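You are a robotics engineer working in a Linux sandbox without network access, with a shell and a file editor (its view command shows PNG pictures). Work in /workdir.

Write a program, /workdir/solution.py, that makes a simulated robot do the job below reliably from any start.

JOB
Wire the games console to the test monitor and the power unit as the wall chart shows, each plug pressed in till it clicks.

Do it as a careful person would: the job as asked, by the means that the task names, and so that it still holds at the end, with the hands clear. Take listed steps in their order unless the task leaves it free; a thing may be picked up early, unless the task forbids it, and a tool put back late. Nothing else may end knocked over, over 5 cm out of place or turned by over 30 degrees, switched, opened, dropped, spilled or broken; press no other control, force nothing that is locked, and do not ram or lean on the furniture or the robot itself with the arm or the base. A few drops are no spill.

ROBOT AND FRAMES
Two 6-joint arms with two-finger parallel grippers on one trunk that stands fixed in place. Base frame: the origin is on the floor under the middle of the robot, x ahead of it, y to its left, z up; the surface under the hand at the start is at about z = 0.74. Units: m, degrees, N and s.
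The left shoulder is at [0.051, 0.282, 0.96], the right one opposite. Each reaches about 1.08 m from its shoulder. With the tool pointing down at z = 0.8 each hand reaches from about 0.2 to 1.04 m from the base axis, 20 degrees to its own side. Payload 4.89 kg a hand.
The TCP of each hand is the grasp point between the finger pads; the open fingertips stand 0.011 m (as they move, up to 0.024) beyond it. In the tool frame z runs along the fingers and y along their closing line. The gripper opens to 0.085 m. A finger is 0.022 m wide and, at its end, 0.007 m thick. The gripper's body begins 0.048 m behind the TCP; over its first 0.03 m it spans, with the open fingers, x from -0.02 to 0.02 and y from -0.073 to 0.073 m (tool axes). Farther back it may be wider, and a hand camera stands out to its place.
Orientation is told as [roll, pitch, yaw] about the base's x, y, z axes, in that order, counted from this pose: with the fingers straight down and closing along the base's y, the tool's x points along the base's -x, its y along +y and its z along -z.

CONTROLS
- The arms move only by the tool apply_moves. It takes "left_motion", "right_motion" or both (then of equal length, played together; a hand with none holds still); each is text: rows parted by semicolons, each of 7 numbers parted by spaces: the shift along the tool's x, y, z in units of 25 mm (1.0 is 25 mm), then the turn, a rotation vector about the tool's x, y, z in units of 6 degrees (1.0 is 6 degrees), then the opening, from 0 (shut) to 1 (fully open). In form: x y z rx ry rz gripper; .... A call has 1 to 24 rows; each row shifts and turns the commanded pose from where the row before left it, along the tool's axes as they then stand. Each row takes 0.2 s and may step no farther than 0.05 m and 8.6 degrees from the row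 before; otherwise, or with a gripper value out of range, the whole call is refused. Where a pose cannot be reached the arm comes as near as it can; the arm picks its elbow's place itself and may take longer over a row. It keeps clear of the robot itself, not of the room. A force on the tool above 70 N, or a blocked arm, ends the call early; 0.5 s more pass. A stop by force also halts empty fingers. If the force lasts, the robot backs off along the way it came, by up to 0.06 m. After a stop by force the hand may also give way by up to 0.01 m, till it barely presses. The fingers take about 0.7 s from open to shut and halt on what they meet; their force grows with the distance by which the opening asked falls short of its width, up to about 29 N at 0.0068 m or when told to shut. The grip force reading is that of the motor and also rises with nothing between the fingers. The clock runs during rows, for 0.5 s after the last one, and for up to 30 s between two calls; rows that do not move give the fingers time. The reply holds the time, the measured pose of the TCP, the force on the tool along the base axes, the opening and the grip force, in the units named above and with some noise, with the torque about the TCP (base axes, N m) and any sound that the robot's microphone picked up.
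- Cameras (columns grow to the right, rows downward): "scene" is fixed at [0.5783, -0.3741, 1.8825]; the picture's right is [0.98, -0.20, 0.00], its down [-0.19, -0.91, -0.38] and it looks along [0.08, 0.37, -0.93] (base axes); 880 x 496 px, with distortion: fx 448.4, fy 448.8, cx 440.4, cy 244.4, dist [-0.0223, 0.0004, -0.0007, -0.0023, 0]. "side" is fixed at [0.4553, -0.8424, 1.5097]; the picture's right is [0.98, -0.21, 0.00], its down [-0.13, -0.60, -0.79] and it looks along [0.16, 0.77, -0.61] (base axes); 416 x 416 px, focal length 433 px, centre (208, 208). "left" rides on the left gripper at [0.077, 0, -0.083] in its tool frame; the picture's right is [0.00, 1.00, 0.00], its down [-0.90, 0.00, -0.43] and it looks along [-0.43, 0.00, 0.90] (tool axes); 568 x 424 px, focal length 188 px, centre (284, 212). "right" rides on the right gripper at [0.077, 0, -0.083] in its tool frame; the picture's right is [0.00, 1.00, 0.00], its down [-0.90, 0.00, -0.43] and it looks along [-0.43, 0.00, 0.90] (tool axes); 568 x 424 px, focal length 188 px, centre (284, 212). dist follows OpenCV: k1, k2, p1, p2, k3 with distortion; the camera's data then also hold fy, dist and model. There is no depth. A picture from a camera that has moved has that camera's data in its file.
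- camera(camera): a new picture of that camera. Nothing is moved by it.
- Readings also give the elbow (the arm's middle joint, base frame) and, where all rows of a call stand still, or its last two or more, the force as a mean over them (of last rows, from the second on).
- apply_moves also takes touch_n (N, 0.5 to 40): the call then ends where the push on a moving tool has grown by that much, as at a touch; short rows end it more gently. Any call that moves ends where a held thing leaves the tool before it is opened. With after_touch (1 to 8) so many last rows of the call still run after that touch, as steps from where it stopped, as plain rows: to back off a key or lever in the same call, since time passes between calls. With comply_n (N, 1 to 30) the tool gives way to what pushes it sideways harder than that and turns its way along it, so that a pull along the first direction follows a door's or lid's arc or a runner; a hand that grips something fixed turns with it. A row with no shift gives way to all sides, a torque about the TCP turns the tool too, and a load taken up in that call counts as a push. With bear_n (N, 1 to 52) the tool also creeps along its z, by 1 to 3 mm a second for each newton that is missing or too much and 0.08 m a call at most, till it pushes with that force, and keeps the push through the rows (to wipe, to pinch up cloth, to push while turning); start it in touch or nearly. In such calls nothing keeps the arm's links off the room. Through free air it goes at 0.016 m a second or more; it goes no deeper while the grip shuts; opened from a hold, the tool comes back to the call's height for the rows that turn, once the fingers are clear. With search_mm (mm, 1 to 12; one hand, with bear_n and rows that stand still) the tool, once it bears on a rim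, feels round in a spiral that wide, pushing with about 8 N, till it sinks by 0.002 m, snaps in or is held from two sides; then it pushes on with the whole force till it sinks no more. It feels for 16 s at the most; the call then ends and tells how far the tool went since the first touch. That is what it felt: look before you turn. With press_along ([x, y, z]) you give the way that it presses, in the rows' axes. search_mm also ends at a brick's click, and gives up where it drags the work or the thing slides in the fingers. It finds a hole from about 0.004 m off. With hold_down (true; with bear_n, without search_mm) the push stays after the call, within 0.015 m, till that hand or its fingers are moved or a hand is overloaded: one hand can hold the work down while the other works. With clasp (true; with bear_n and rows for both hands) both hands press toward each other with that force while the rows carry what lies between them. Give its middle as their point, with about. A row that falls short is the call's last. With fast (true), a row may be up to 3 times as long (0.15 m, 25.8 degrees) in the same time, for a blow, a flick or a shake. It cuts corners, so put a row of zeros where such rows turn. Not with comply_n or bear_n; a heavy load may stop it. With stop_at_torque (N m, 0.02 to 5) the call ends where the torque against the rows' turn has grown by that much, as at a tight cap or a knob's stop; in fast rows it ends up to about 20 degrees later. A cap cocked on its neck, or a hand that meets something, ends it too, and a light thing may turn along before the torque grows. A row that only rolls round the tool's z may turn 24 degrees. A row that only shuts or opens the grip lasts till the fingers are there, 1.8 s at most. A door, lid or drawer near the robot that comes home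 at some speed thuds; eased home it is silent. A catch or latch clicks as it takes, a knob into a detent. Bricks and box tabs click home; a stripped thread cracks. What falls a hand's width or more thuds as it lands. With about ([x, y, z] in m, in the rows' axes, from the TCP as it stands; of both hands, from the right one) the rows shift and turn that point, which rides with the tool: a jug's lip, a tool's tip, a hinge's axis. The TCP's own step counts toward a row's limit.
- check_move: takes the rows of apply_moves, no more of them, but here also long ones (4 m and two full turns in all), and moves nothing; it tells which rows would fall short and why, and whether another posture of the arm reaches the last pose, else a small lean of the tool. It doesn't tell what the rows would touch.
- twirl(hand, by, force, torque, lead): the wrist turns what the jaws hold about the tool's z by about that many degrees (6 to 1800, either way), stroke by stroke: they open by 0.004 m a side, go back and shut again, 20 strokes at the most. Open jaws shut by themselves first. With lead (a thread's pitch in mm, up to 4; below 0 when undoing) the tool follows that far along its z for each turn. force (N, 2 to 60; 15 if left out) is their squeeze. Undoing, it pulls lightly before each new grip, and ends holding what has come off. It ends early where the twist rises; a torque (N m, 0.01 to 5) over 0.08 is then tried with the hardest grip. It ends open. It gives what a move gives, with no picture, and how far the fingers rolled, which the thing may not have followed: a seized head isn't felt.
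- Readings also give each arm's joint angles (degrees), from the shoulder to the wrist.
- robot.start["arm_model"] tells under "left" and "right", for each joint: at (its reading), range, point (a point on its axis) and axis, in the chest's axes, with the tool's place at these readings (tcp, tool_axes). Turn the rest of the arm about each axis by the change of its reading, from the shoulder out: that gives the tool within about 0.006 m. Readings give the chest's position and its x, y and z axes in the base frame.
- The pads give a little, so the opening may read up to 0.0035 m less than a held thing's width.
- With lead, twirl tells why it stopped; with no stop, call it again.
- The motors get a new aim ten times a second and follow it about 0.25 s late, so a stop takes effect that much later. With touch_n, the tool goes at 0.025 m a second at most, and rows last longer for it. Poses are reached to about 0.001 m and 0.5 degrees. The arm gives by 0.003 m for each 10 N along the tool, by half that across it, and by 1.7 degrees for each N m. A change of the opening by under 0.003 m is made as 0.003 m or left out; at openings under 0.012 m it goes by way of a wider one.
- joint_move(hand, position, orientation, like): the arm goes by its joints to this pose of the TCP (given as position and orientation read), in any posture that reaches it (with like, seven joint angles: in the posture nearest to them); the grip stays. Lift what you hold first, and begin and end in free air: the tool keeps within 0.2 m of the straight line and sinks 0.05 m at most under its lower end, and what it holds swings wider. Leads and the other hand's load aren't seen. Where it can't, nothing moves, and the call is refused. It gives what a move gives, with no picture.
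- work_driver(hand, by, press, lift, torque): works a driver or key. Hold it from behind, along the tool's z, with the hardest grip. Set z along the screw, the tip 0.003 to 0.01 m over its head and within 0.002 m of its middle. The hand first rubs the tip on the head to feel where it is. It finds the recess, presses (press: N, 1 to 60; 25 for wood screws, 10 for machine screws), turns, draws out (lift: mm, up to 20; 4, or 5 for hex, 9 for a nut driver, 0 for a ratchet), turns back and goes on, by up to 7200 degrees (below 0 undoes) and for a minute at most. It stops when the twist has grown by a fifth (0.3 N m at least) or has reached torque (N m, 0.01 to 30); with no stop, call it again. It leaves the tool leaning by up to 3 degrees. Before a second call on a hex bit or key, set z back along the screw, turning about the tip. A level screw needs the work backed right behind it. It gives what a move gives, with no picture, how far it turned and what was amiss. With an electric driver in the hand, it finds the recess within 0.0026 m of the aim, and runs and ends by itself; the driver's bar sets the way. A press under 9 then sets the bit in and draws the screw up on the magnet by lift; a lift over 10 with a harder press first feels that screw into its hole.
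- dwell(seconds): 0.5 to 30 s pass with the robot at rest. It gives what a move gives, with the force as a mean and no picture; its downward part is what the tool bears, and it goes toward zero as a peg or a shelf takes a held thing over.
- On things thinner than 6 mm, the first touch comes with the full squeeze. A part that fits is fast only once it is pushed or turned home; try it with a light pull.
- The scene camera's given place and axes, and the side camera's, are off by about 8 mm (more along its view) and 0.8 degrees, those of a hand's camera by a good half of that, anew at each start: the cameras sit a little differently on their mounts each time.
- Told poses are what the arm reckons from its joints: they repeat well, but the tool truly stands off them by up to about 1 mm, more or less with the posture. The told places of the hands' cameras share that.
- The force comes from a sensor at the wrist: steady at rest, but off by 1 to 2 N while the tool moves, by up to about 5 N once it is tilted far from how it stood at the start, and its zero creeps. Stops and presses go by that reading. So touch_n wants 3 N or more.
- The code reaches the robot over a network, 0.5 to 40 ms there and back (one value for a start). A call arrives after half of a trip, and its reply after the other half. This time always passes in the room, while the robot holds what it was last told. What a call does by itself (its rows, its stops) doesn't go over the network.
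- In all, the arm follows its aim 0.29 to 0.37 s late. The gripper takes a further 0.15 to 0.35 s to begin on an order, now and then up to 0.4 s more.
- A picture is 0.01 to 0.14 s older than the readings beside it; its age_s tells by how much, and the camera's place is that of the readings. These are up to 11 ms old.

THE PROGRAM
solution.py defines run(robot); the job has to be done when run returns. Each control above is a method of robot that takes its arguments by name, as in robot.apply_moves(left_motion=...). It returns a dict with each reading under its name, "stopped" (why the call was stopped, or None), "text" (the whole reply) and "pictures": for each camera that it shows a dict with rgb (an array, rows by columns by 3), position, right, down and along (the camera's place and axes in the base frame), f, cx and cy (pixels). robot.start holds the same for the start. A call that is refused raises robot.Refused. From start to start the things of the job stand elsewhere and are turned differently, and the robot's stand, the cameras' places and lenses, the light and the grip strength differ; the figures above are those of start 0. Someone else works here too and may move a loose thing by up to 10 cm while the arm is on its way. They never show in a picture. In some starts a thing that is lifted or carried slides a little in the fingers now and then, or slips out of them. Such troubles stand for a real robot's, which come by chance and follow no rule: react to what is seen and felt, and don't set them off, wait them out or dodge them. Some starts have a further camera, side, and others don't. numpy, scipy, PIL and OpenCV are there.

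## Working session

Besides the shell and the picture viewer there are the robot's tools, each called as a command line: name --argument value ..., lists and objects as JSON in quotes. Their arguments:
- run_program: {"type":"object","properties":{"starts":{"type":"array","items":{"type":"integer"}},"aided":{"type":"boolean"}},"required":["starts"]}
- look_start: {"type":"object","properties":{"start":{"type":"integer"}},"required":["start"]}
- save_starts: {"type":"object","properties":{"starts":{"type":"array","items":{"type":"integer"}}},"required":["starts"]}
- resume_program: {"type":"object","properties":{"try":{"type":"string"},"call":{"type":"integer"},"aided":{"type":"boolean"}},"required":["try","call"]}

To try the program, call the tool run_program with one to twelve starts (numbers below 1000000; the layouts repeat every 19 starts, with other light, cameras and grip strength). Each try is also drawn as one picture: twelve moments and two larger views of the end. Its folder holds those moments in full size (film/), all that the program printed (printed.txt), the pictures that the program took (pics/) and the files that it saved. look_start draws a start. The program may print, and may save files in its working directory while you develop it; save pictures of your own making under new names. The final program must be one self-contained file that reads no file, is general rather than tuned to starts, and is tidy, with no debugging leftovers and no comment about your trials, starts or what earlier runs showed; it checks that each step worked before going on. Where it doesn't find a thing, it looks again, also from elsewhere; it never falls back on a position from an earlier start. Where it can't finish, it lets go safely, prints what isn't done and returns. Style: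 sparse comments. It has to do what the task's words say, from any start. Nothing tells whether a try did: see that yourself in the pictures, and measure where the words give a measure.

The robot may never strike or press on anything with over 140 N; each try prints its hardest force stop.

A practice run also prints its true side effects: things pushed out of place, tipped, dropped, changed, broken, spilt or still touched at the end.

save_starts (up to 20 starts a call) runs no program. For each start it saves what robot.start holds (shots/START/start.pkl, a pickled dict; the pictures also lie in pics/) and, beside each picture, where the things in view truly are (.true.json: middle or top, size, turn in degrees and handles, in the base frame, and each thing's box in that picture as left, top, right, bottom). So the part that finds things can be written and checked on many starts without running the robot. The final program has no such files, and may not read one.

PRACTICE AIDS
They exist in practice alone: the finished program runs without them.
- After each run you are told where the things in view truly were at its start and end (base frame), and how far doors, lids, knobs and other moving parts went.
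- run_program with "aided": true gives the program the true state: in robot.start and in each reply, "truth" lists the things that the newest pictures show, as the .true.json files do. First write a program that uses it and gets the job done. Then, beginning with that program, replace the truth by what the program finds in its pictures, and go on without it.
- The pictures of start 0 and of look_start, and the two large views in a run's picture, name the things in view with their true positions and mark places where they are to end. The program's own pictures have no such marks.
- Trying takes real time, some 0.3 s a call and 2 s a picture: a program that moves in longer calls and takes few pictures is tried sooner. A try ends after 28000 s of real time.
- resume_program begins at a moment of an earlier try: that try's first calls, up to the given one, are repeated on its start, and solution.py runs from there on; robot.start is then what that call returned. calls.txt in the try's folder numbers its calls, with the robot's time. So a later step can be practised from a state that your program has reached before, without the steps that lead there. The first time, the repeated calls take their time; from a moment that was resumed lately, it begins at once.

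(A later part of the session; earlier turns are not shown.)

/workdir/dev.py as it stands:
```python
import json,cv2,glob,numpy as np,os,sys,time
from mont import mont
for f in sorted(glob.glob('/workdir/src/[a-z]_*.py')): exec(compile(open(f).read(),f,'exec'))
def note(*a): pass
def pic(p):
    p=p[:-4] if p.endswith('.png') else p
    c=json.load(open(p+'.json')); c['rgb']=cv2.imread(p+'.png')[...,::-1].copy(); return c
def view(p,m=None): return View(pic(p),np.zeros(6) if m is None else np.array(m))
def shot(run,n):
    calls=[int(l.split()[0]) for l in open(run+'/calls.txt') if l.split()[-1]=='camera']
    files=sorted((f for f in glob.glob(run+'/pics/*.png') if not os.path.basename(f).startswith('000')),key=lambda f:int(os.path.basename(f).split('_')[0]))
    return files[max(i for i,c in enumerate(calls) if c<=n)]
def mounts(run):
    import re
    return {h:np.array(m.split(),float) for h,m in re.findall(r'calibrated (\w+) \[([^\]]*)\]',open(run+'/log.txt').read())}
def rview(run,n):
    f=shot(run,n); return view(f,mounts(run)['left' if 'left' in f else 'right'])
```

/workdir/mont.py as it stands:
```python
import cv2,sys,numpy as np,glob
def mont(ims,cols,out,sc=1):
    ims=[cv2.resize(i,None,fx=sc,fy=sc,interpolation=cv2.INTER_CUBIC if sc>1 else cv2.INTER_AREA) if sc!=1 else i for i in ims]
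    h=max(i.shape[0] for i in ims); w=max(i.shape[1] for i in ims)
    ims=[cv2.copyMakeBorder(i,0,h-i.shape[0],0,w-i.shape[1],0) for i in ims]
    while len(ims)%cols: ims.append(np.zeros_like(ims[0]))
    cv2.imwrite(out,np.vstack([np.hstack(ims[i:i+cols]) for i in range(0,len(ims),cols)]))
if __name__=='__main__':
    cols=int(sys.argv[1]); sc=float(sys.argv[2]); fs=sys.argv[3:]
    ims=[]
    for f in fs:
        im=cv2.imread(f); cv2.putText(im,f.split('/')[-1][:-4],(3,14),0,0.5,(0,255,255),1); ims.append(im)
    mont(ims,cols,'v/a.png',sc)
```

run_program --starts '[98,104,105,106,108,110,112,114,116,118,120,121]'

```text
start 98: the program ran to its end; ended at 860 s after 463 calls; force stops 0; side effects: none; picture: runs/033_start98/film.png
truly, at the start (base frame, m): yellow phono lead middle [0.731, -0.025, 0.744]; yellow phono plug middle [0.682, 0.223, 0.746], turned -169.0 degrees; yellow phono plug middle [0.677, -0.263, 0.746], turned 144.0 degrees; white phono lead middle [0.682, -0.042, 0.743]; white phono plug middle [0.625, 0.213, 0.746], turned -166.0 degrees; white phono plug middle [0.748, -0.295, 0.746], turned -170.0 degrees; red phono lead middle [0.61, -0.119, 0.743]; red phono plug middle [0.595, 0.142, 0.746], turned -175.0 degrees; red phono plug middle [0.627, -0.379, 0.746], turned -176.0 degrees; grey supply lead middle [0.58, -0.045, 0.743]; grey supply plug middle [0.587, 0.217, 0.746], turned 178.0 degrees; grey supply plug middle [0.578, -0.307, 0.746], turned 179.0 degrees; grey supply lead middle [0.657, -0.145, 0.743]; grey supply plug middle [0.628, 0.115, 0.746], turned -173.0 degrees; grey supply plug middle [0.689, -0.404, 0.746], turned -173.0 degrees
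truly, at the end (base frame, m): yellow phono lead middle [0.73, 0.046, 0.763]; yellow phono plug middle [0.791, 0.252, 0.778], turned 4.0 degrees; yellow phono plug middle [0.791, -0.042, 0.778], turned -88.0 degrees; white phono lead middle [0.714, 0.026, 0.754]; white phono plug middle [0.79, 0.21, 0.778], turned 90.0 degrees; white phono plug middle [0.791, -0.084, 0.778], turned -90.0 degrees; red phono lead middle [0.684, 0.0, 0.755]; red phono plug middle [0.791, 0.168, 0.778], turned 91.0 degrees; red phono plug middle [0.791, -0.125, 0.778], turned -92.0 degrees; grey supply lead middle [0.704, -0.126, 0.762]; grey supply plug middle [0.792, 0.068, 0.778], turned 91.0 degrees; grey supply plug middle [0.791, -0.323, 0.778], turned -91.0 degrees; grey supply lead middle [0.69, -0.24, 0.758]; grey supply plug middle [0.792, -0.196, 0.778], turned 89.0 degrees; grey supply plug middle [0.792, -0.395, 0.778], turned -53.0 degrees; duster middle [0.61, -0.745, 0.762], its own corners [[0.583, -0.8, 0.741], [0.496, -0.725, 0.741], [0.63, -0.771, 0.792], [0.699, -0.816, 0.743]], 20% lying open
All ten plugs clicked home.

start 104: the program ran to its end; ended at 919 s after 500 calls; force stops 0; side effects: none; picture: runs/033_start104/film.png
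truly, at the start (base frame, m): yellow phono lead middle [0.819, -0.06, 0.743]; yellow phono plug middle [0.816, 0.2, 0.746], turned -179.0 degrees; yellow phono plug middle [0.823, -0.321, 0.746], turned -179.0 degrees; white phono lead middle [0.703, -0.026, 0.743]; white phono plug middle [0.693, 0.234, 0.746], turned -178.0 degrees; white phono plug middle [0.715, -0.286, 0.746], turned -177.0 degrees; red phono lead middle [0.627, -0.05, 0.743]; red phono plug middle [0.654, 0.209, 0.746], turned 174.0 degrees; red phono plug middle [0.603, -0.31, 0.746], turned 174.0 degrees; grey supply lead middle [0.732, -0.131, 0.743]; grey supply plug middle [0.767, 0.128, 0.746], turned 173.0 degrees; grey supply plug middle [0.701, -0.391, 0.746], turned 173.0 degrees; grey supply lead middle [0.582, -0.141, 0.743]; grey supply plug middle [0.583, 0.12, 0.746], turned -180.0 degrees; grey supply plug middle [0.584, -0.403, 0.746], turned -180.0 degrees
truly, at the end (base frame, m): yellow phono lead middle [0.775, 0.033, 0.754]; yellow phono plug middle [0.891, 0.188, 0.778], turned 90.0 degrees; yellow phono plug middle [0.891, -0.108, 0.778], turned -90.0 degrees; white phono lead middle [0.774, -0.004, 0.756]; white phono plug middle [0.891, 0.146, 0.778], turned 90.0 degrees; white phono plug middle [0.891, -0.15, 0.778], turned -91.0 degrees; red phono lead middle [0.775, -0.044, 0.756]; red phono plug middle [0.891, 0.104, 0.778], turned 90.0 degrees; red phono plug middle [0.891, -0.192, 0.778], turned -90.0 degrees; grey supply lead middle [0.804, -0.184, 0.757]; grey supply plug middle [0.892, 0.003, 0.778], turned 91.0 degrees; grey supply plug middle [0.892, -0.38, 0.778], turned -91.0 degrees; grey supply lead middle [0.762, -0.354, 0.756]; grey supply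 plug middle [0.892, -0.262, 0.778], turned 90.0 degrees; grey supply plug middle [0.892, -0.452, 0.778], turned -90.0 degrees; duster middle [0.71, -0.795, 0.762], its own corners [[0.683, -0.85, 0.741], [0.596, -0.775, 0.741], [0.73, -0.821, 0.792], [0.799, -0.866, 0.743]], 20% lying open
All ten plugs clicked home.

start 105: the program ran to its end; ended at 907 s after 491 calls; force stops 0; side effects: none; picture: runs/033_start105/film.png
truly, at the start (base frame, m): yellow phono lead middle [0.769, 0.07, 0.743]; yellow phono plug middle [0.749, 0.33, 0.746], turned -176.0 degrees; yellow phono plug middle [0.788, -0.189, 0.746], turned -176.0 degrees; white phono lead middle [0.742, -0.04, 0.743]; white phono plug middle [0.719, 0.219, 0.746], turned -175.0 degrees; white phono plug middle [0.766, -0.3, 0.746], turned -175.0 degrees; red phono lead middle [0.543, 0.025, 0.743]; red phono plug middle [0.527, 0.285, 0.746], turned -176.0 degrees; red phono plug middle [0.561, -0.235, 0.746], turned -176.0 degrees; grey supply lead middle [0.719, -0.134, 0.743]; grey supply plug middle [0.673, 0.123, 0.746], turned -169.0 degrees; grey supply plug middle [0.768, -0.391, 0.746], turned -170.0 degrees; grey supply lead middle [0.608, -0.075, 0.743]; grey supply plug middle [0.641, 0.185, 0.746], turned 173.0 degrees; grey supply plug middle [0.579, -0.334, 0.746], turned 173.0 degrees
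truly, at the end (base frame, m): yellow phono lead middle [0.729, 0.115, 0.759]; yellow phono plug middle [0.841, 0.283, 0.778], turned 90.0 degrees; yellow phono plug middle [0.841, 0.002, 0.778], turned -88.0 degrees; white phono lead middle [0.723, 0.104, 0.754]; white phono plug middle [0.84, 0.241, 0.778], turned 90.0 degrees; white phono plug middle [0.841, -0.04, 0.778], turned -90.0 degrees; red phono lead middle [0.729, 0.079, 0.756]; red phono plug middle [0.841, 0.199, 0.778], turned 90.0 degrees; red phono plug middle [0.841, -0.082, 0.778], turned -90.0 degrees; grey supply lead middle [0.71, -0.23, 0.756]; grey supply plug middle [0.842, -0.152, 0.778], turned 90.0 degrees; grey supply plug middle [0.839, -0.322, 0.778], turned -91.0 degrees; grey supply lead middle [0.738, -0.068, 0.757]; grey supply plug middle [0.842, 0.099, 0.778], turned 91.0 degrees; grey supply plug middle [0.841, -0.25, 0.778], turned -92.0 degrees; duster middle [0.66, -0.695, 0.762], its own corners [[0.633, -0.75, 0.741], [0.546, -0.675, 0.741], [0.68, -0.721, 0.792], [0.749, -0.766, 0.743]], 20% lying open
All ten plugs clicked home.

start 106: the program ran to its end; ended at 829 s after 444 calls; force stops 0; side effects: none; picture: runs/033_start106/film.png
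truly, at the start (base frame, m): yellow phono lead middle [0.661, 0.109, 0.743]; yellow phono plug middle [0.657, 0.369, 0.746], turned -179.0 degrees; yellow phono plug middle [0.665, -0.152, 0.746], turned -179.0 degrees; white phono lead middle [0.615, 0.032, 0.743]; white phono plug middle [0.59, 0.291, 0.746], turned -174.0 degrees; white phono plug middle [0.641, -0.228, 0.746], turned -174.0 degrees; red phono lead middle [0.473, 0.024, 0.743]; red phono plug middle [0.448, 0.273, 0.746], turned 166.0 degrees; red phono plug middle [0.525, -0.227, 0.746], turned -172.0 degrees; grey supply lead middle [0.566, -0.075, 0.743]; grey supply plug middle [0.591, 0.185, 0.746], turned 175.0 degrees; grey supply plug middle [0.545, -0.336, 0.746], turned 175.0 degrees; grey supply lead middle [0.454, -0.053, 0.743]; grey supply plug middle [0.495, 0.196, 0.746], turned 152.0 degrees; grey supply plug middle [0.463, -0.313, 0.746], turned 179.0 degrees; power unit middle [0.846, -0.226, 0.773], turned -90.0 degrees
truly, at the end (base frame, m): yellow phono lead middle [0.644, 0.16, 0.757]; yellow phono plug middle [0.74, 0.343, 0.778], turned 90.0 degrees; yellow phono plug middle [0.741, 0.056, 0.778], turned -88.0 degrees; white phono lead middle [0.633, 0.158, 0.754]; white phono plug middle [0.741, 0.301, 0.778], turned 90.0 degrees; white phono plug middle [0.741, 0.015, 0.778], turned -90.0 degrees; red phono lead middle [0.644, 0.087, 0.763]; red phono plug middle [0.741, 0.259, 0.778], turned 91.0 degrees; red phono plug middle [0.741, -0.027, 0.778], turned -91.0 degrees; grey supply lead middle [0.64, -0.117, 0.757]; grey supply plug middle [0.742, -0.097, 0.778], turned 88.0 degrees; grey supply plug middle [0.742, -0.262, 0.778], turned -91.0 degrees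; grey supply lead middle [0.64, -0.013, 0.758]; grey supply plug middle [0.742, 0.159, 0.778], turned 91.0 degrees; grey supply plug middle [0.742, -0.19, 0.778], turned -91.0 degrees; duster middle [0.56, -0.645, 0.762], its own corners [[0.533, -0.7, 0.741], [0.446, -0.625, 0.741], [0.58, -0.671, 0.792], [0.649, -0.716, 0.743]], 20% lying open
All ten plugs clicked home.

start 108: the program ran to its end; ended at 854 s after 492 calls; force stops 0; side effects: none; picture: runs/033_start108/film.png
truly, at the start (base frame, m): yellow phono lead middle [0.69, 0.04, 0.743]; yellow phono plug middle [0.707, 0.3, 0.746], turned 176.0 degrees; yellow phono plug middle [0.673, -0.22, 0.746], turned 176.0 degrees; white phono lead middle [0.531, 0.063, 0.743]; white phono plug middle [0.516, 0.323, 0.746], turned -175.0 degrees; white phono plug middle [0.549, -0.197, 0.746], turned -176.0 degrees; red phono lead middle [0.568, 0.009, 0.743]; red phono plug middle [0.508, 0.262, 0.746], turned -164.0 degrees; red phono plug middle [0.626, -0.245, 0.746], turned -168.0 degrees; grey supply lead middle [0.627, -0.077, 0.743]; grey supply plug middle [0.604, 0.183, 0.746], turned -175.0 degrees; grey supply plug middle [0.652, -0.337, 0.746], turned -175.0 degrees; grey supply lead middle [0.481, -0.122, 0.743]; grey supply plug middle [0.506, 0.138, 0.746], turned 175.0 degrees; grey supply plug middle [0.459, -0.382, 0.746], turned 175.0 degrees; test monitor middle [0.83, -0.062, 0.864], turned -85.0 degrees
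truly, at the end (base frame, m): yellow phono lead middle [0.626, 0.163, 0.754]; yellow phono plug middle [0.741, 0.307, 0.778], turned 90.0 degrees; yellow phono plug middle [0.741, 0.016, 0.778], turned -90.0 degrees; white phono lead middle [0.623, 0.116, 0.757]; white phono plug middle [0.741, 0.265, 0.778], turned 91.0 degrees; white phono plug middle [0.741, -0.026, 0.778], turned -90.0 degrees; red phono lead middle [0.624, 0.076, 0.755]; red phono plug middle [0.741, 0.223, 0.778], turned 90.0 degrees; red phono plug middle [0.74, -0.068, 0.778], turned -90.0 degrees; grey supply lead middle [0.649, -0.063, 0.755]; grey supply plug middle [0.742, 0.123, 0.778], turned 91.0 degrees; grey supply plug middle [0.742, -0.252, 0.778], turned -91.0 degrees; grey supply lead middle [0.611, -0.228, 0.756]; grey supply plug middle [0.742, -0.138, 0.778], turned 90.0 degrees; grey supply plug middle [0.742, -0.324, 0.778], turned -90.0 degrees; duster middle [0.56, -0.695, 0.762], its own corners [[0.533, -0.75, 0.741], [0.446, -0.675, 0.741], [0.58, -0.721, 0.792], [0.649, -0.766, 0.743]], 20% lying open
All ten plugs clicked home.

start 110: the program ran to its end; ended at 861 s after 466 calls; force stops 0; side effects: none; picture: runs/033_start110/film.png
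truly, at the start (base frame, m): yellow phono lead middle [0.752, -0.111, 0.743]; yellow phono plug middle [0.762, 0.149, 0.746], turned 178.0 degrees; yellow phono plug middle [0.743, -0.371, 0.746], turned 179.0 degrees; white phono lead middle [0.727, -0.201, 0.743]; white phono plug middle [0.803, 0.021, 0.746], turned 128.0 degrees; white phono plug middle [0.752, -0.455, 0.746], turned -171.0 degrees; red phono lead middle [0.565, -0.099, 0.743]; red phono plug middle [0.598, 0.159, 0.746], turned 173.0 degrees; red phono plug middle [0.535, -0.358, 0.746], turned 173.0 degrees; grey supply lead middle [0.684, -0.087, 0.743]; grey supply plug middle [0.73, 0.168, 0.746], turned 171.0 degrees; grey supply plug middle [0.632, -0.34, 0.746], turned 171.0 degrees; grey supply lead middle [0.633, -0.118, 0.743]; grey supply plug middle [0.689, 0.137, 0.746], turned 167.0 degrees; grey supply plug middle [0.581, -0.374, 0.746], turned 168.0 degrees; power unit middle [0.918, -0.395, 0.773], turned -96.0 degrees
truly, at the end (base frame, m): yellow phono lead middle [0.73, 0.036, 0.755]; yellow phono plug middle [0.841, 0.192, 0.778], turned 90.0 degrees; yellow phono plug middle [0.841, -0.089, 0.778], turned -89.0 degrees; white phono lead middle [0.743, -0.03, 0.757]; white phono plug middle [0.841, 0.15, 0.778], turned 90.0 degrees; white phono plug middle [0.841, -0.131, 0.778], turned -89.0 degrees; red phono lead middle [0.726, -0.046, 0.756]; red phono plug middle [0.841, 0.108, 0.778], turned 90.0 degrees; red phono plug middle [0.841, -0.173, 0.778], turned -90.0 degrees; grey supply lead middle [0.749, -0.157, 0.76]; grey supply plug middle [0.842, 0.008, 0.778], turned 91.0 degrees; grey supply plug middle [0.841, -0.358, 0.778], turned -94.0 degrees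; grey supply lead middle [0.731, -0.293, 0.757]; grey supply plug middle [0.842, -0.243, 0.778], turned 89.0 degrees; grey supply plug middle [0.838, -0.43, 0.778], turned -93.0 degrees; duster middle [0.66, -0.795, 0.762], its own corners [[0.633, -0.849, 0.741], [0.547, -0.775, 0.741], [0.681, -0.821, 0.792], [0.749, -0.866, 0.743]], 20% lying open
All ten plugs clicked home.

start 112: the program ran to its end; ended at 866 s after 469 calls; force stops 0; side effects: none; picture: runs/033_start112/film.png
truly, at the start (base frame, m): yellow phono lead middle [0.633, 0.031, 0.743]; yellow phono plug middle [0.624, 0.291, 0.746], turned -173.0 degrees; yellow phono plug middle [0.643, -0.229, 0.746], turned -173.0 degrees; white phono lead middle [0.57, -0.08, 0.743]; white phono plug middle [0.577, 0.18, 0.746], turned 179.0 degrees; white phono plug middle [0.564, -0.34, 0.746], turned 179.0 degrees; red phono lead middle [0.458, -0.053, 0.743]; red phono plug middle [0.475, 0.207, 0.746], turned 177.0 degrees; red phono plug middle [0.444, -0.313, 0.746], turned 177.0 degrees; grey supply lead middle [0.638, -0.022, 0.743]; grey supply plug middle [0.593, 0.235, 0.746], turned -169.0 degrees; grey supply plug middle [0.703, -0.275, 0.746], turned -166.0 degrees; grey supply lead middle [0.577, -0.126, 0.743]; grey supply plug middle [0.513, 0.127, 0.746], turned -165.0 degrees; grey supply plug middle [0.645, -0.378, 0.746], turned -165.0 degrees; games console middle [0.809, 0.149, 0.802], turned -87.0 degrees
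truly, at the end (base frame, m): yellow phono lead middle [0.623, 0.098, 0.755]; yellow phono plug middle [0.741, 0.242, 0.778], turned 90.0 degrees; yellow phono plug middle [0.741, -0.042, 0.778], turned -90.0 degrees; white phono lead middle [0.633, 0.029, 0.758]; white phono plug middle [0.741, 0.2, 0.778], turned 90.0 degrees; white phono plug middle [0.741, -0.084, 0.778], turned -89.0 degrees; red phono lead middle [0.624, 0.019, 0.756]; red phono plug middle [0.741, 0.158, 0.778], turned 90.0 degrees; red phono plug middle [0.741, -0.126, 0.778], turned -90.0 degrees; grey supply lead middle [0.651, -0.122, 0.754]; grey supply plug middle [0.742, 0.057, 0.778], turned 91.0 degrees; grey supply plug middle [0.741, -0.314, 0.778], turned -92.0 degrees; grey supply lead middle [0.655, -0.225, 0.759]; grey supply plug middle [0.742, -0.196, 0.778], turned -92.0 degrees; grey supply plug middle [0.74, -0.386, 0.778], turned 88.0 degrees; duster middle [0.56, -0.745, 0.762], its own corners [[0.533, -0.799, 0.741], [0.447, -0.725, 0.741], [0.58, -0.771, 0.792], [0.649, -0.816, 0.743]], 20% lying open
All ten plugs clicked home.

start 114: the program ran to its end; ended at 929 s after 511 calls; force stops 0; side effects: none; picture: runs/033_start114/film.png
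truly, at the start (base frame, m): yellow phono lead middle [0.664, 0.064, 0.743]; yellow phono plug middle [0.64, 0.323, 0.746], turned -175.0 degrees; yellow phono plug middle [0.688, -0.196, 0.746], turned -175.0 degrees; white phono lead middle [0.6, -0.061, 0.743]; white phono plug middle [0.629, 0.197, 0.746], turned 176.0 degrees; white phono plug middle [0.55, -0.315, 0.746], turned 168.0 degrees; red phono lead middle [0.517, -0.018, 0.743]; red phono plug middle [0.565, 0.237, 0.746], turned 166.0 degrees; red phono plug middle [0.477, -0.276, 0.746], turned 170.0 degrees; grey supply lead middle [0.659, -0.13, 0.743]; grey supply plug middle [0.639, 0.131, 0.746], turned -174.0 degrees; grey supply plug middle [0.678, -0.391, 0.746], turned -176.0 degrees; grey supply lead middle [0.595, -0.138, 0.743]; grey supply plug middle [0.569, 0.12, 0.746], turned 179.0 degrees; grey supply plug middle [0.635, -0.396, 0.746], turned -180.0 degrees; games console middle [0.872, 0.216, 0.802], turned -84.0 degrees
truly, at the end (base frame, m): yellow phono lead middle [0.694, 0.126, 0.755]; yellow phono plug middle [0.791, 0.308, 0.778], turned 90.0 degrees; yellow phono plug middle [0.791, 0.014, 0.778], turned -88.0 degrees; white phono lead middle [0.698, 0.082, 0.757]; white phono plug middle [0.791, 0.266, 0.778], turned 90.0 degrees; white phono plug middle [0.791, -0.028, 0.778], turned -89.0 degrees; red phono lead middle [0.718, 0.044, 0.775]; red phono plug middle [0.791, 0.224, 0.778], turned -89.0 degrees; red phono plug middle [0.791, -0.07, 0.778], turned -91.0 degrees; grey supply lead middle [0.7, -0.056, 0.759]; grey supply plug middle [0.792, 0.124, 0.778], turned 91.0 degrees; grey supply plug middle [0.792, -0.257, 0.778], turned -92.0 degrees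; grey supply lead middle [0.706, -0.168, 0.767]; grey supply plug middle [0.792, -0.139, 0.778], turned 88.0 degrees; grey supply plug middle [0.792, -0.329, 0.778], turned -91.0 degrees; duster middle [0.61, -0.695, 0.762], its own corners [[0.583, -0.75, 0.741], [0.496, -0.675, 0.741], [0.63, -0.721, 0.792], [0.699, -0.766, 0.743]], 20% lying open
All ten plugs clicked home.

start 116: the program ran to its end; ended at 843 s after 462 calls; force stops 0; side effects: none; picture: runs/033_start116/film.png
truly, at the start (base frame, m): yellow phono lead middle [0.638, 0.129, 0.743]; yellow phono plug middle [0.574, 0.382, 0.746], turned -165.0 degrees; yellow phono plug middle [0.702, -0.124, 0.746], turned -166.0 degrees; white phono lead middle [0.727, -0.07, 0.743]; white phono plug middle [0.726, 0.19, 0.746], turned 180.0 degrees; white phono plug middle [0.73, -0.331, 0.746], turned -180.0 degrees; red phono lead middle [0.536, 0.051, 0.743]; red phono plug middle [0.587, 0.305, 0.746], turned 172.0 degrees; red phono plug middle [0.497, -0.201, 0.746], turned -178.0 degrees; grey supply lead middle [0.748, -0.01, 0.743]; grey supply plug middle [0.73, 0.251, 0.746], turned -175.0 degrees; grey supply plug middle [0.769, -0.27, 0.746], turned -176.0 degrees; grey supply lead middle [0.53, -0.024, 0.743]; grey supply plug middle [0.532, 0.231, 0.746], turned 168.0 degrees; grey supply plug middle [0.525, -0.282, 0.746], turned 172.0 degrees; games console middle [0.858, 0.262, 0.802], turned -90.0 degrees
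truly, at the end (base frame, m): yellow phono lead middle [0.674, 0.197, 0.755]; yellow phono plug middle [0.791, 0.353, 0.778], turned 90.0 degrees; yellow phono plug middle [0.791, 0.056, 0.778], turned -89.0 degrees; white phono lead middle [0.683, 0.143, 0.756]; white phono plug middle [0.791, 0.311, 0.778], turned 33.0 degrees; white phono plug middle [0.791, 0.014, 0.778], turned -89.0 degrees; red phono lead middle [0.676, 0.125, 0.757]; red phono plug middle [0.791, 0.269, 0.778], turned 90.0 degrees; red phono plug middle [0.791, -0.028, 0.778], turned -90.0 degrees; grey supply lead middle [0.704, -0.02, 0.754]; grey supply plug middle [0.792, 0.169, 0.778], turned 91.0 degrees; grey supply plug middle [0.792, -0.213, 0.778], turned -90.0 degrees; grey supply lead middle [0.662, -0.189, 0.756]; grey supply plug middle [0.792, -0.098, 0.778], turned 90.0 degrees; grey supply plug middle [0.792, -0.286, 0.778], turned -90.0 degrees; duster middle [0.61, -0.645, 0.762], its own corners [[0.583, -0.699, 0.741], [0.497, -0.625, 0.741], [0.63, -0.671, 0.792], [0.699, -0.716, 0.743]], 20% lying open
All ten plugs clicked home.

start 118: the program ran to its end; ended at 854 s after 471 calls; force stops 0; side effects: none; picture: runs/033_start118/film.png
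truly, at the start (base frame, m): yellow phono lead middle [0.775, -0.062, 0.742]; yellow phono plug middle [0.773, 0.198, 0.746], turned -180.0 degrees; yellow phono plug middle [0.776, -0.323, 0.746], turned -179.0 degrees; white phono lead middle [0.556, -0.025, 0.744]; white phono plug middle [0.553, 0.235, 0.746], turned -179.0 degrees; white phono plug middle [0.579, -0.285, 0.746], turned -177.0 degrees; red phono lead middle [0.518, 0.012, 0.743]; red phono plug middle [0.521, 0.273, 0.746], turned 180.0 degrees; red phono plug middle [0.517, -0.248, 0.746], turned 178.0 degrees; grey supply lead middle [0.581, -0.066, 0.743]; grey supply plug middle [0.648, 0.183, 0.746], turned 165.0 degrees; grey supply plug middle [0.513, -0.314, 0.746], turned 167.0 degrees; grey supply lead middle [0.594, -0.149, 0.743]; grey supply plug middle [0.643, 0.107, 0.746], turned 169.0 degrees; grey supply plug middle [0.546, -0.405, 0.746], turned 170.0 degrees; test monitor middle [0.873, -0.131, 0.865], turned -95.0 degrees
truly, at the end (base frame, m): yellow phono lead middle [0.723, 0.032, 0.759]; yellow phono plug middle [0.791, 0.236, 0.778], turned 87.0 degrees; yellow phono plug middle [0.791, -0.055, 0.778], turned -88.0 degrees; white phono lead middle [0.68, 0.033, 0.755]; white phono plug middle [0.791, 0.195, 0.778], turned 89.0 degrees; white phono plug middle [0.791, -0.097, 0.778], turned -90.0 degrees; red phono lead middle [0.684, 0.008, 0.757]; red phono plug middle [0.791, 0.152, 0.778], turned 90.0 degrees; red phono plug middle [0.791, -0.139, 0.778], turned -89.0 degrees; grey supply lead middle [0.699, -0.126, 0.754]; grey supply plug middle [0.792, 0.052, 0.778], turned 91.0 degrees; grey supply plug middle [0.792, -0.314, 0.778], turned -91.0 degrees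; grey supply lead middle [0.706, -0.226, 0.757]; grey supply plug middle [0.792, -0.208, 0.778], turned 87.0 degrees; grey supply plug middle [0.792, -0.386, 0.778], turned -91.0 degrees; duster middle [0.61, -0.745, 0.762], its own corners [[0.583, -0.8, 0.741], [0.496, -0.725, 0.741], [0.63, -0.771, 0.792], [0.699, -0.816, 0.743]], 20% lying open
All ten plugs clicked home.

start 120: the program ran to its end; ended at 864 s after 474 calls; force stops 0; side effects: none; picture: runs/033_start120/film.png
truly, at the start (base frame, m): yellow phono lead middle [0.71, 0.095, 0.743]; yellow phono plug middle [0.707, 0.355, 0.746], turned -179.0 degrees; yellow phono plug middle [0.712, -0.166, 0.746], turned -179.0 degrees; white phono lead middle [0.588, 0.036, 0.743]; white phono plug middle [0.58, 0.296, 0.746], turned -178.0 degrees; white phono plug middle [0.596, -0.224, 0.746], turned 180.0 degrees; red phono lead middle [0.554, 0.103, 0.743]; red phono plug middle [0.539, 0.361, 0.746], turned -177.0 degrees; red phono plug middle [0.582, -0.152, 0.746], turned -164.0 degrees; grey supply lead middle [0.633, -0.052, 0.743]; grey supply plug middle [0.658, 0.208, 0.746], turned 175.0 degrees; grey supply plug middle [0.612, -0.312, 0.746], turned 175.0 degrees; grey supply lead middle [0.565, -0.013, 0.744]; grey supply plug middle [0.618, 0.226, 0.746], turned 143.0 degrees; grey supply plug middle [0.583, -0.273, 0.746], turned -177.0 degrees; games console middle [0.873, 0.264, 0.802], turned -84.0 degrees
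truly, at the end (base frame, m): yellow phono lead middle [0.72, 0.153, 0.76]; yellow phono plug middle [0.79, 0.357, 0.778], turned 91.0 degrees; yellow phono plug middle [0.791, 0.059, 0.778], turned -88.0 degrees; white phono lead middle [0.68, 0.15, 0.757]; white phono plug middle [0.791, 0.316, 0.778], turned 90.0 degrees; white phono plug middle [0.791, 0.018, 0.778], turned -90.0 degrees; red phono lead middle [0.675, 0.134, 0.755]; red phono plug middle [0.791, 0.274, 0.778], turned 90.0 degrees; red phono plug middle [0.791, -0.024, 0.778], turned -90.0 degrees; grey supply lead middle [0.71, -0.107, 0.758]; grey supply plug middle [0.792, -0.093, 0.778], turned 87.0 degrees; grey supply plug middle [0.79, -0.275, 0.778], turned -93.0 degrees; grey supply lead middle [0.708, -0.005, 0.76]; grey supply plug middle [0.792, 0.174, 0.778], turned 91.0 degrees; grey supply plug middle [0.791, -0.203, 0.778], turned -92.0 degrees; duster middle [0.61, -0.645, 0.762], its own corners [[0.583, -0.7, 0.741], [0.496, -0.625, 0.741], [0.63, -0.671, 0.792], [0.699, -0.716, 0.743]], 20% lying open
All ten plugs clicked home.

start 121: the program ran to its end; ended at 799 s after 428 calls; force stops 0; side effects: none; picture: runs/033_start121/film.png
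truly, at the start (base frame, m): yellow phono lead middle [0.765, 0.063, 0.743]; yellow phono plug middle [0.743, 0.322, 0.746], turned -175.0 degrees; yellow phono plug middle [0.788, -0.197, 0.746], turned -175.0 degrees; white phono lead middle [0.658, -0.006, 0.743]; white phono plug middle [0.644, 0.254, 0.746], turned -177.0 degrees; white phono plug middle [0.674, -0.266, 0.746], turned -177.0 degrees; red phono lead middle [0.671, 0.107, 0.744]; red phono plug middle [0.704, 0.362, 0.746], turned 173.0 degrees; red phono plug middle [0.631, -0.147, 0.746], turned 177.0 degrees; grey supply lead middle [0.594, 0.06, 0.743]; grey supply plug middle [0.639, 0.318, 0.746], turned 171.0 degrees; grey supply plug middle [0.553, -0.198, 0.746], turned 171.0 degrees; grey supply lead middle [0.723, -0.036, 0.743]; grey supply plug middle [0.691, 0.223, 0.746], turned -173.0 degrees; grey supply plug middle [0.758, -0.295, 0.746], turned -173.0 degrees
truly, at the end (base frame, m): yellow phono lead middle [0.786, 0.147, 0.759]; yellow phono plug middle [0.841, 0.351, 0.778], turned -88.0 degrees; yellow phono plug middle [0.841, 0.064, 0.778], turned -88.0 degrees; white phono lead middle [0.735, 0.141, 0.757]; white phono plug middle [0.841, 0.309, 0.778], turned 90.0 degrees; white phono plug middle [0.841, 0.023, 0.778], turned -90.0 degrees; red phono lead middle [0.724, 0.134, 0.754]; red phono plug middle [0.841, 0.267, 0.778], turned 90.0 degrees; red phono plug middle [0.841, -0.019, 0.778], turned -92.0 degrees; grey supply lead middle [0.756, -0.018, 0.759]; grey supply plug middle [0.842, 0.167, 0.778], turned 91.0 degrees; grey supply plug middle [0.842, -0.205, 0.778], turned -91.0 degrees; grey supply lead middle [0.763, -0.111, 0.766]; grey supply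 plug middle [0.842, -0.089, 0.778], turned 89.0 degrees; grey supply plug middle [0.842, -0.277, 0.778], turned 89.0 degrees; duster middle [0.66, -0.645, 0.762], its own corners [[0.633, -0.7, 0.741], [0.546, -0.625, 0.741], [0.68, -0.671, 0.792], [0.749, -0.716, 0.743]], 20% lying open
All ten plugs clicked home.
```

```bash
cd /workdir; cmp solution.py old/final_033.py && echo same; python3 - <<'E'
from dev import *
ims=[]
for s in (105,110,112,120):
    run='runs/033_start%d'%s
    f=shot(run,9999); im=cv2.resize(cv2.imread(f)[60:300,124:444],None,fx=2.5,fy=2.5,interpolation=cv2.INTER_CUBIC); cv2.putText(im,str(s),(5,20),0,0.7,(0,0,255),2); ims.append(im)
mont(ims,2,'v/a.png')
E
```

```text
same
```

View /workdir/v/a.png

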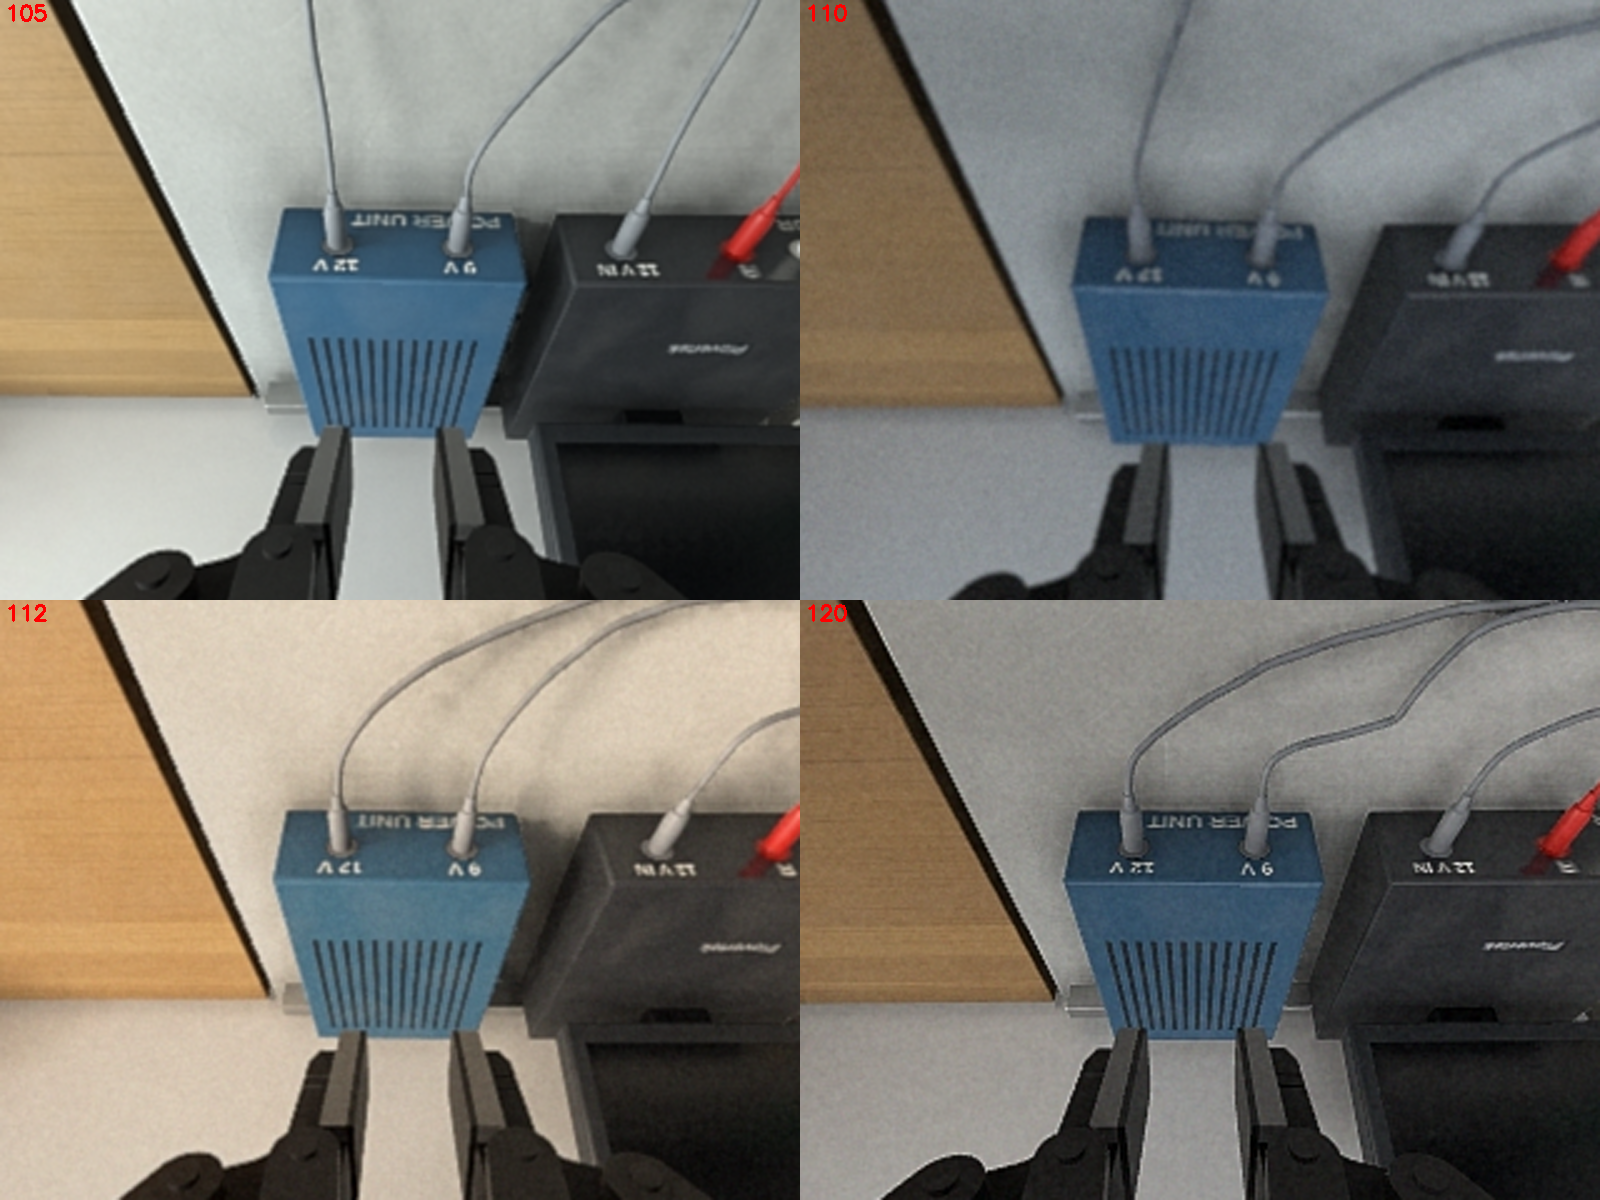

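View /workdir/runs/033_start110/film.png

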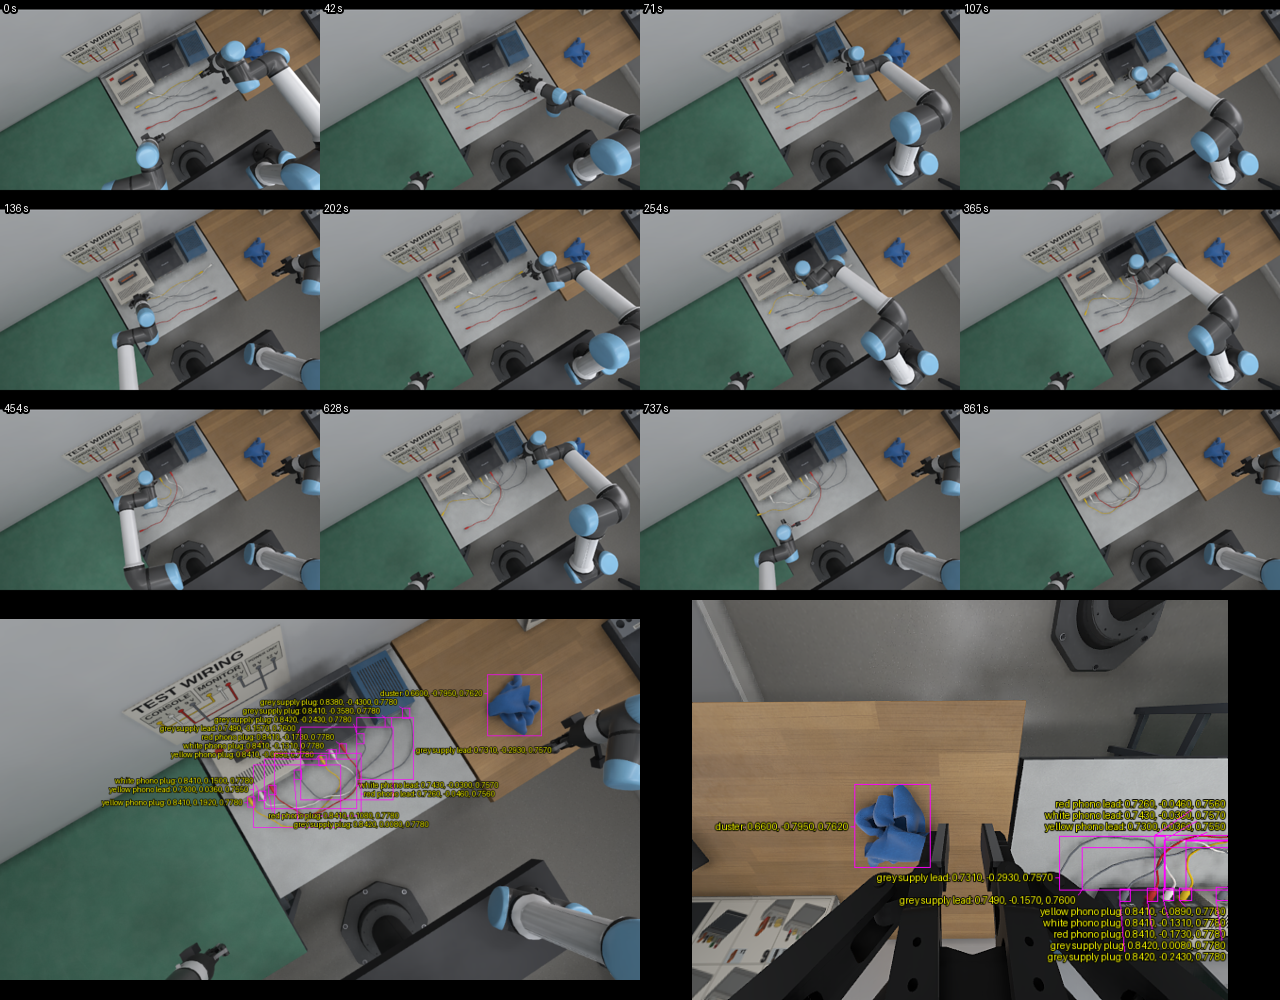

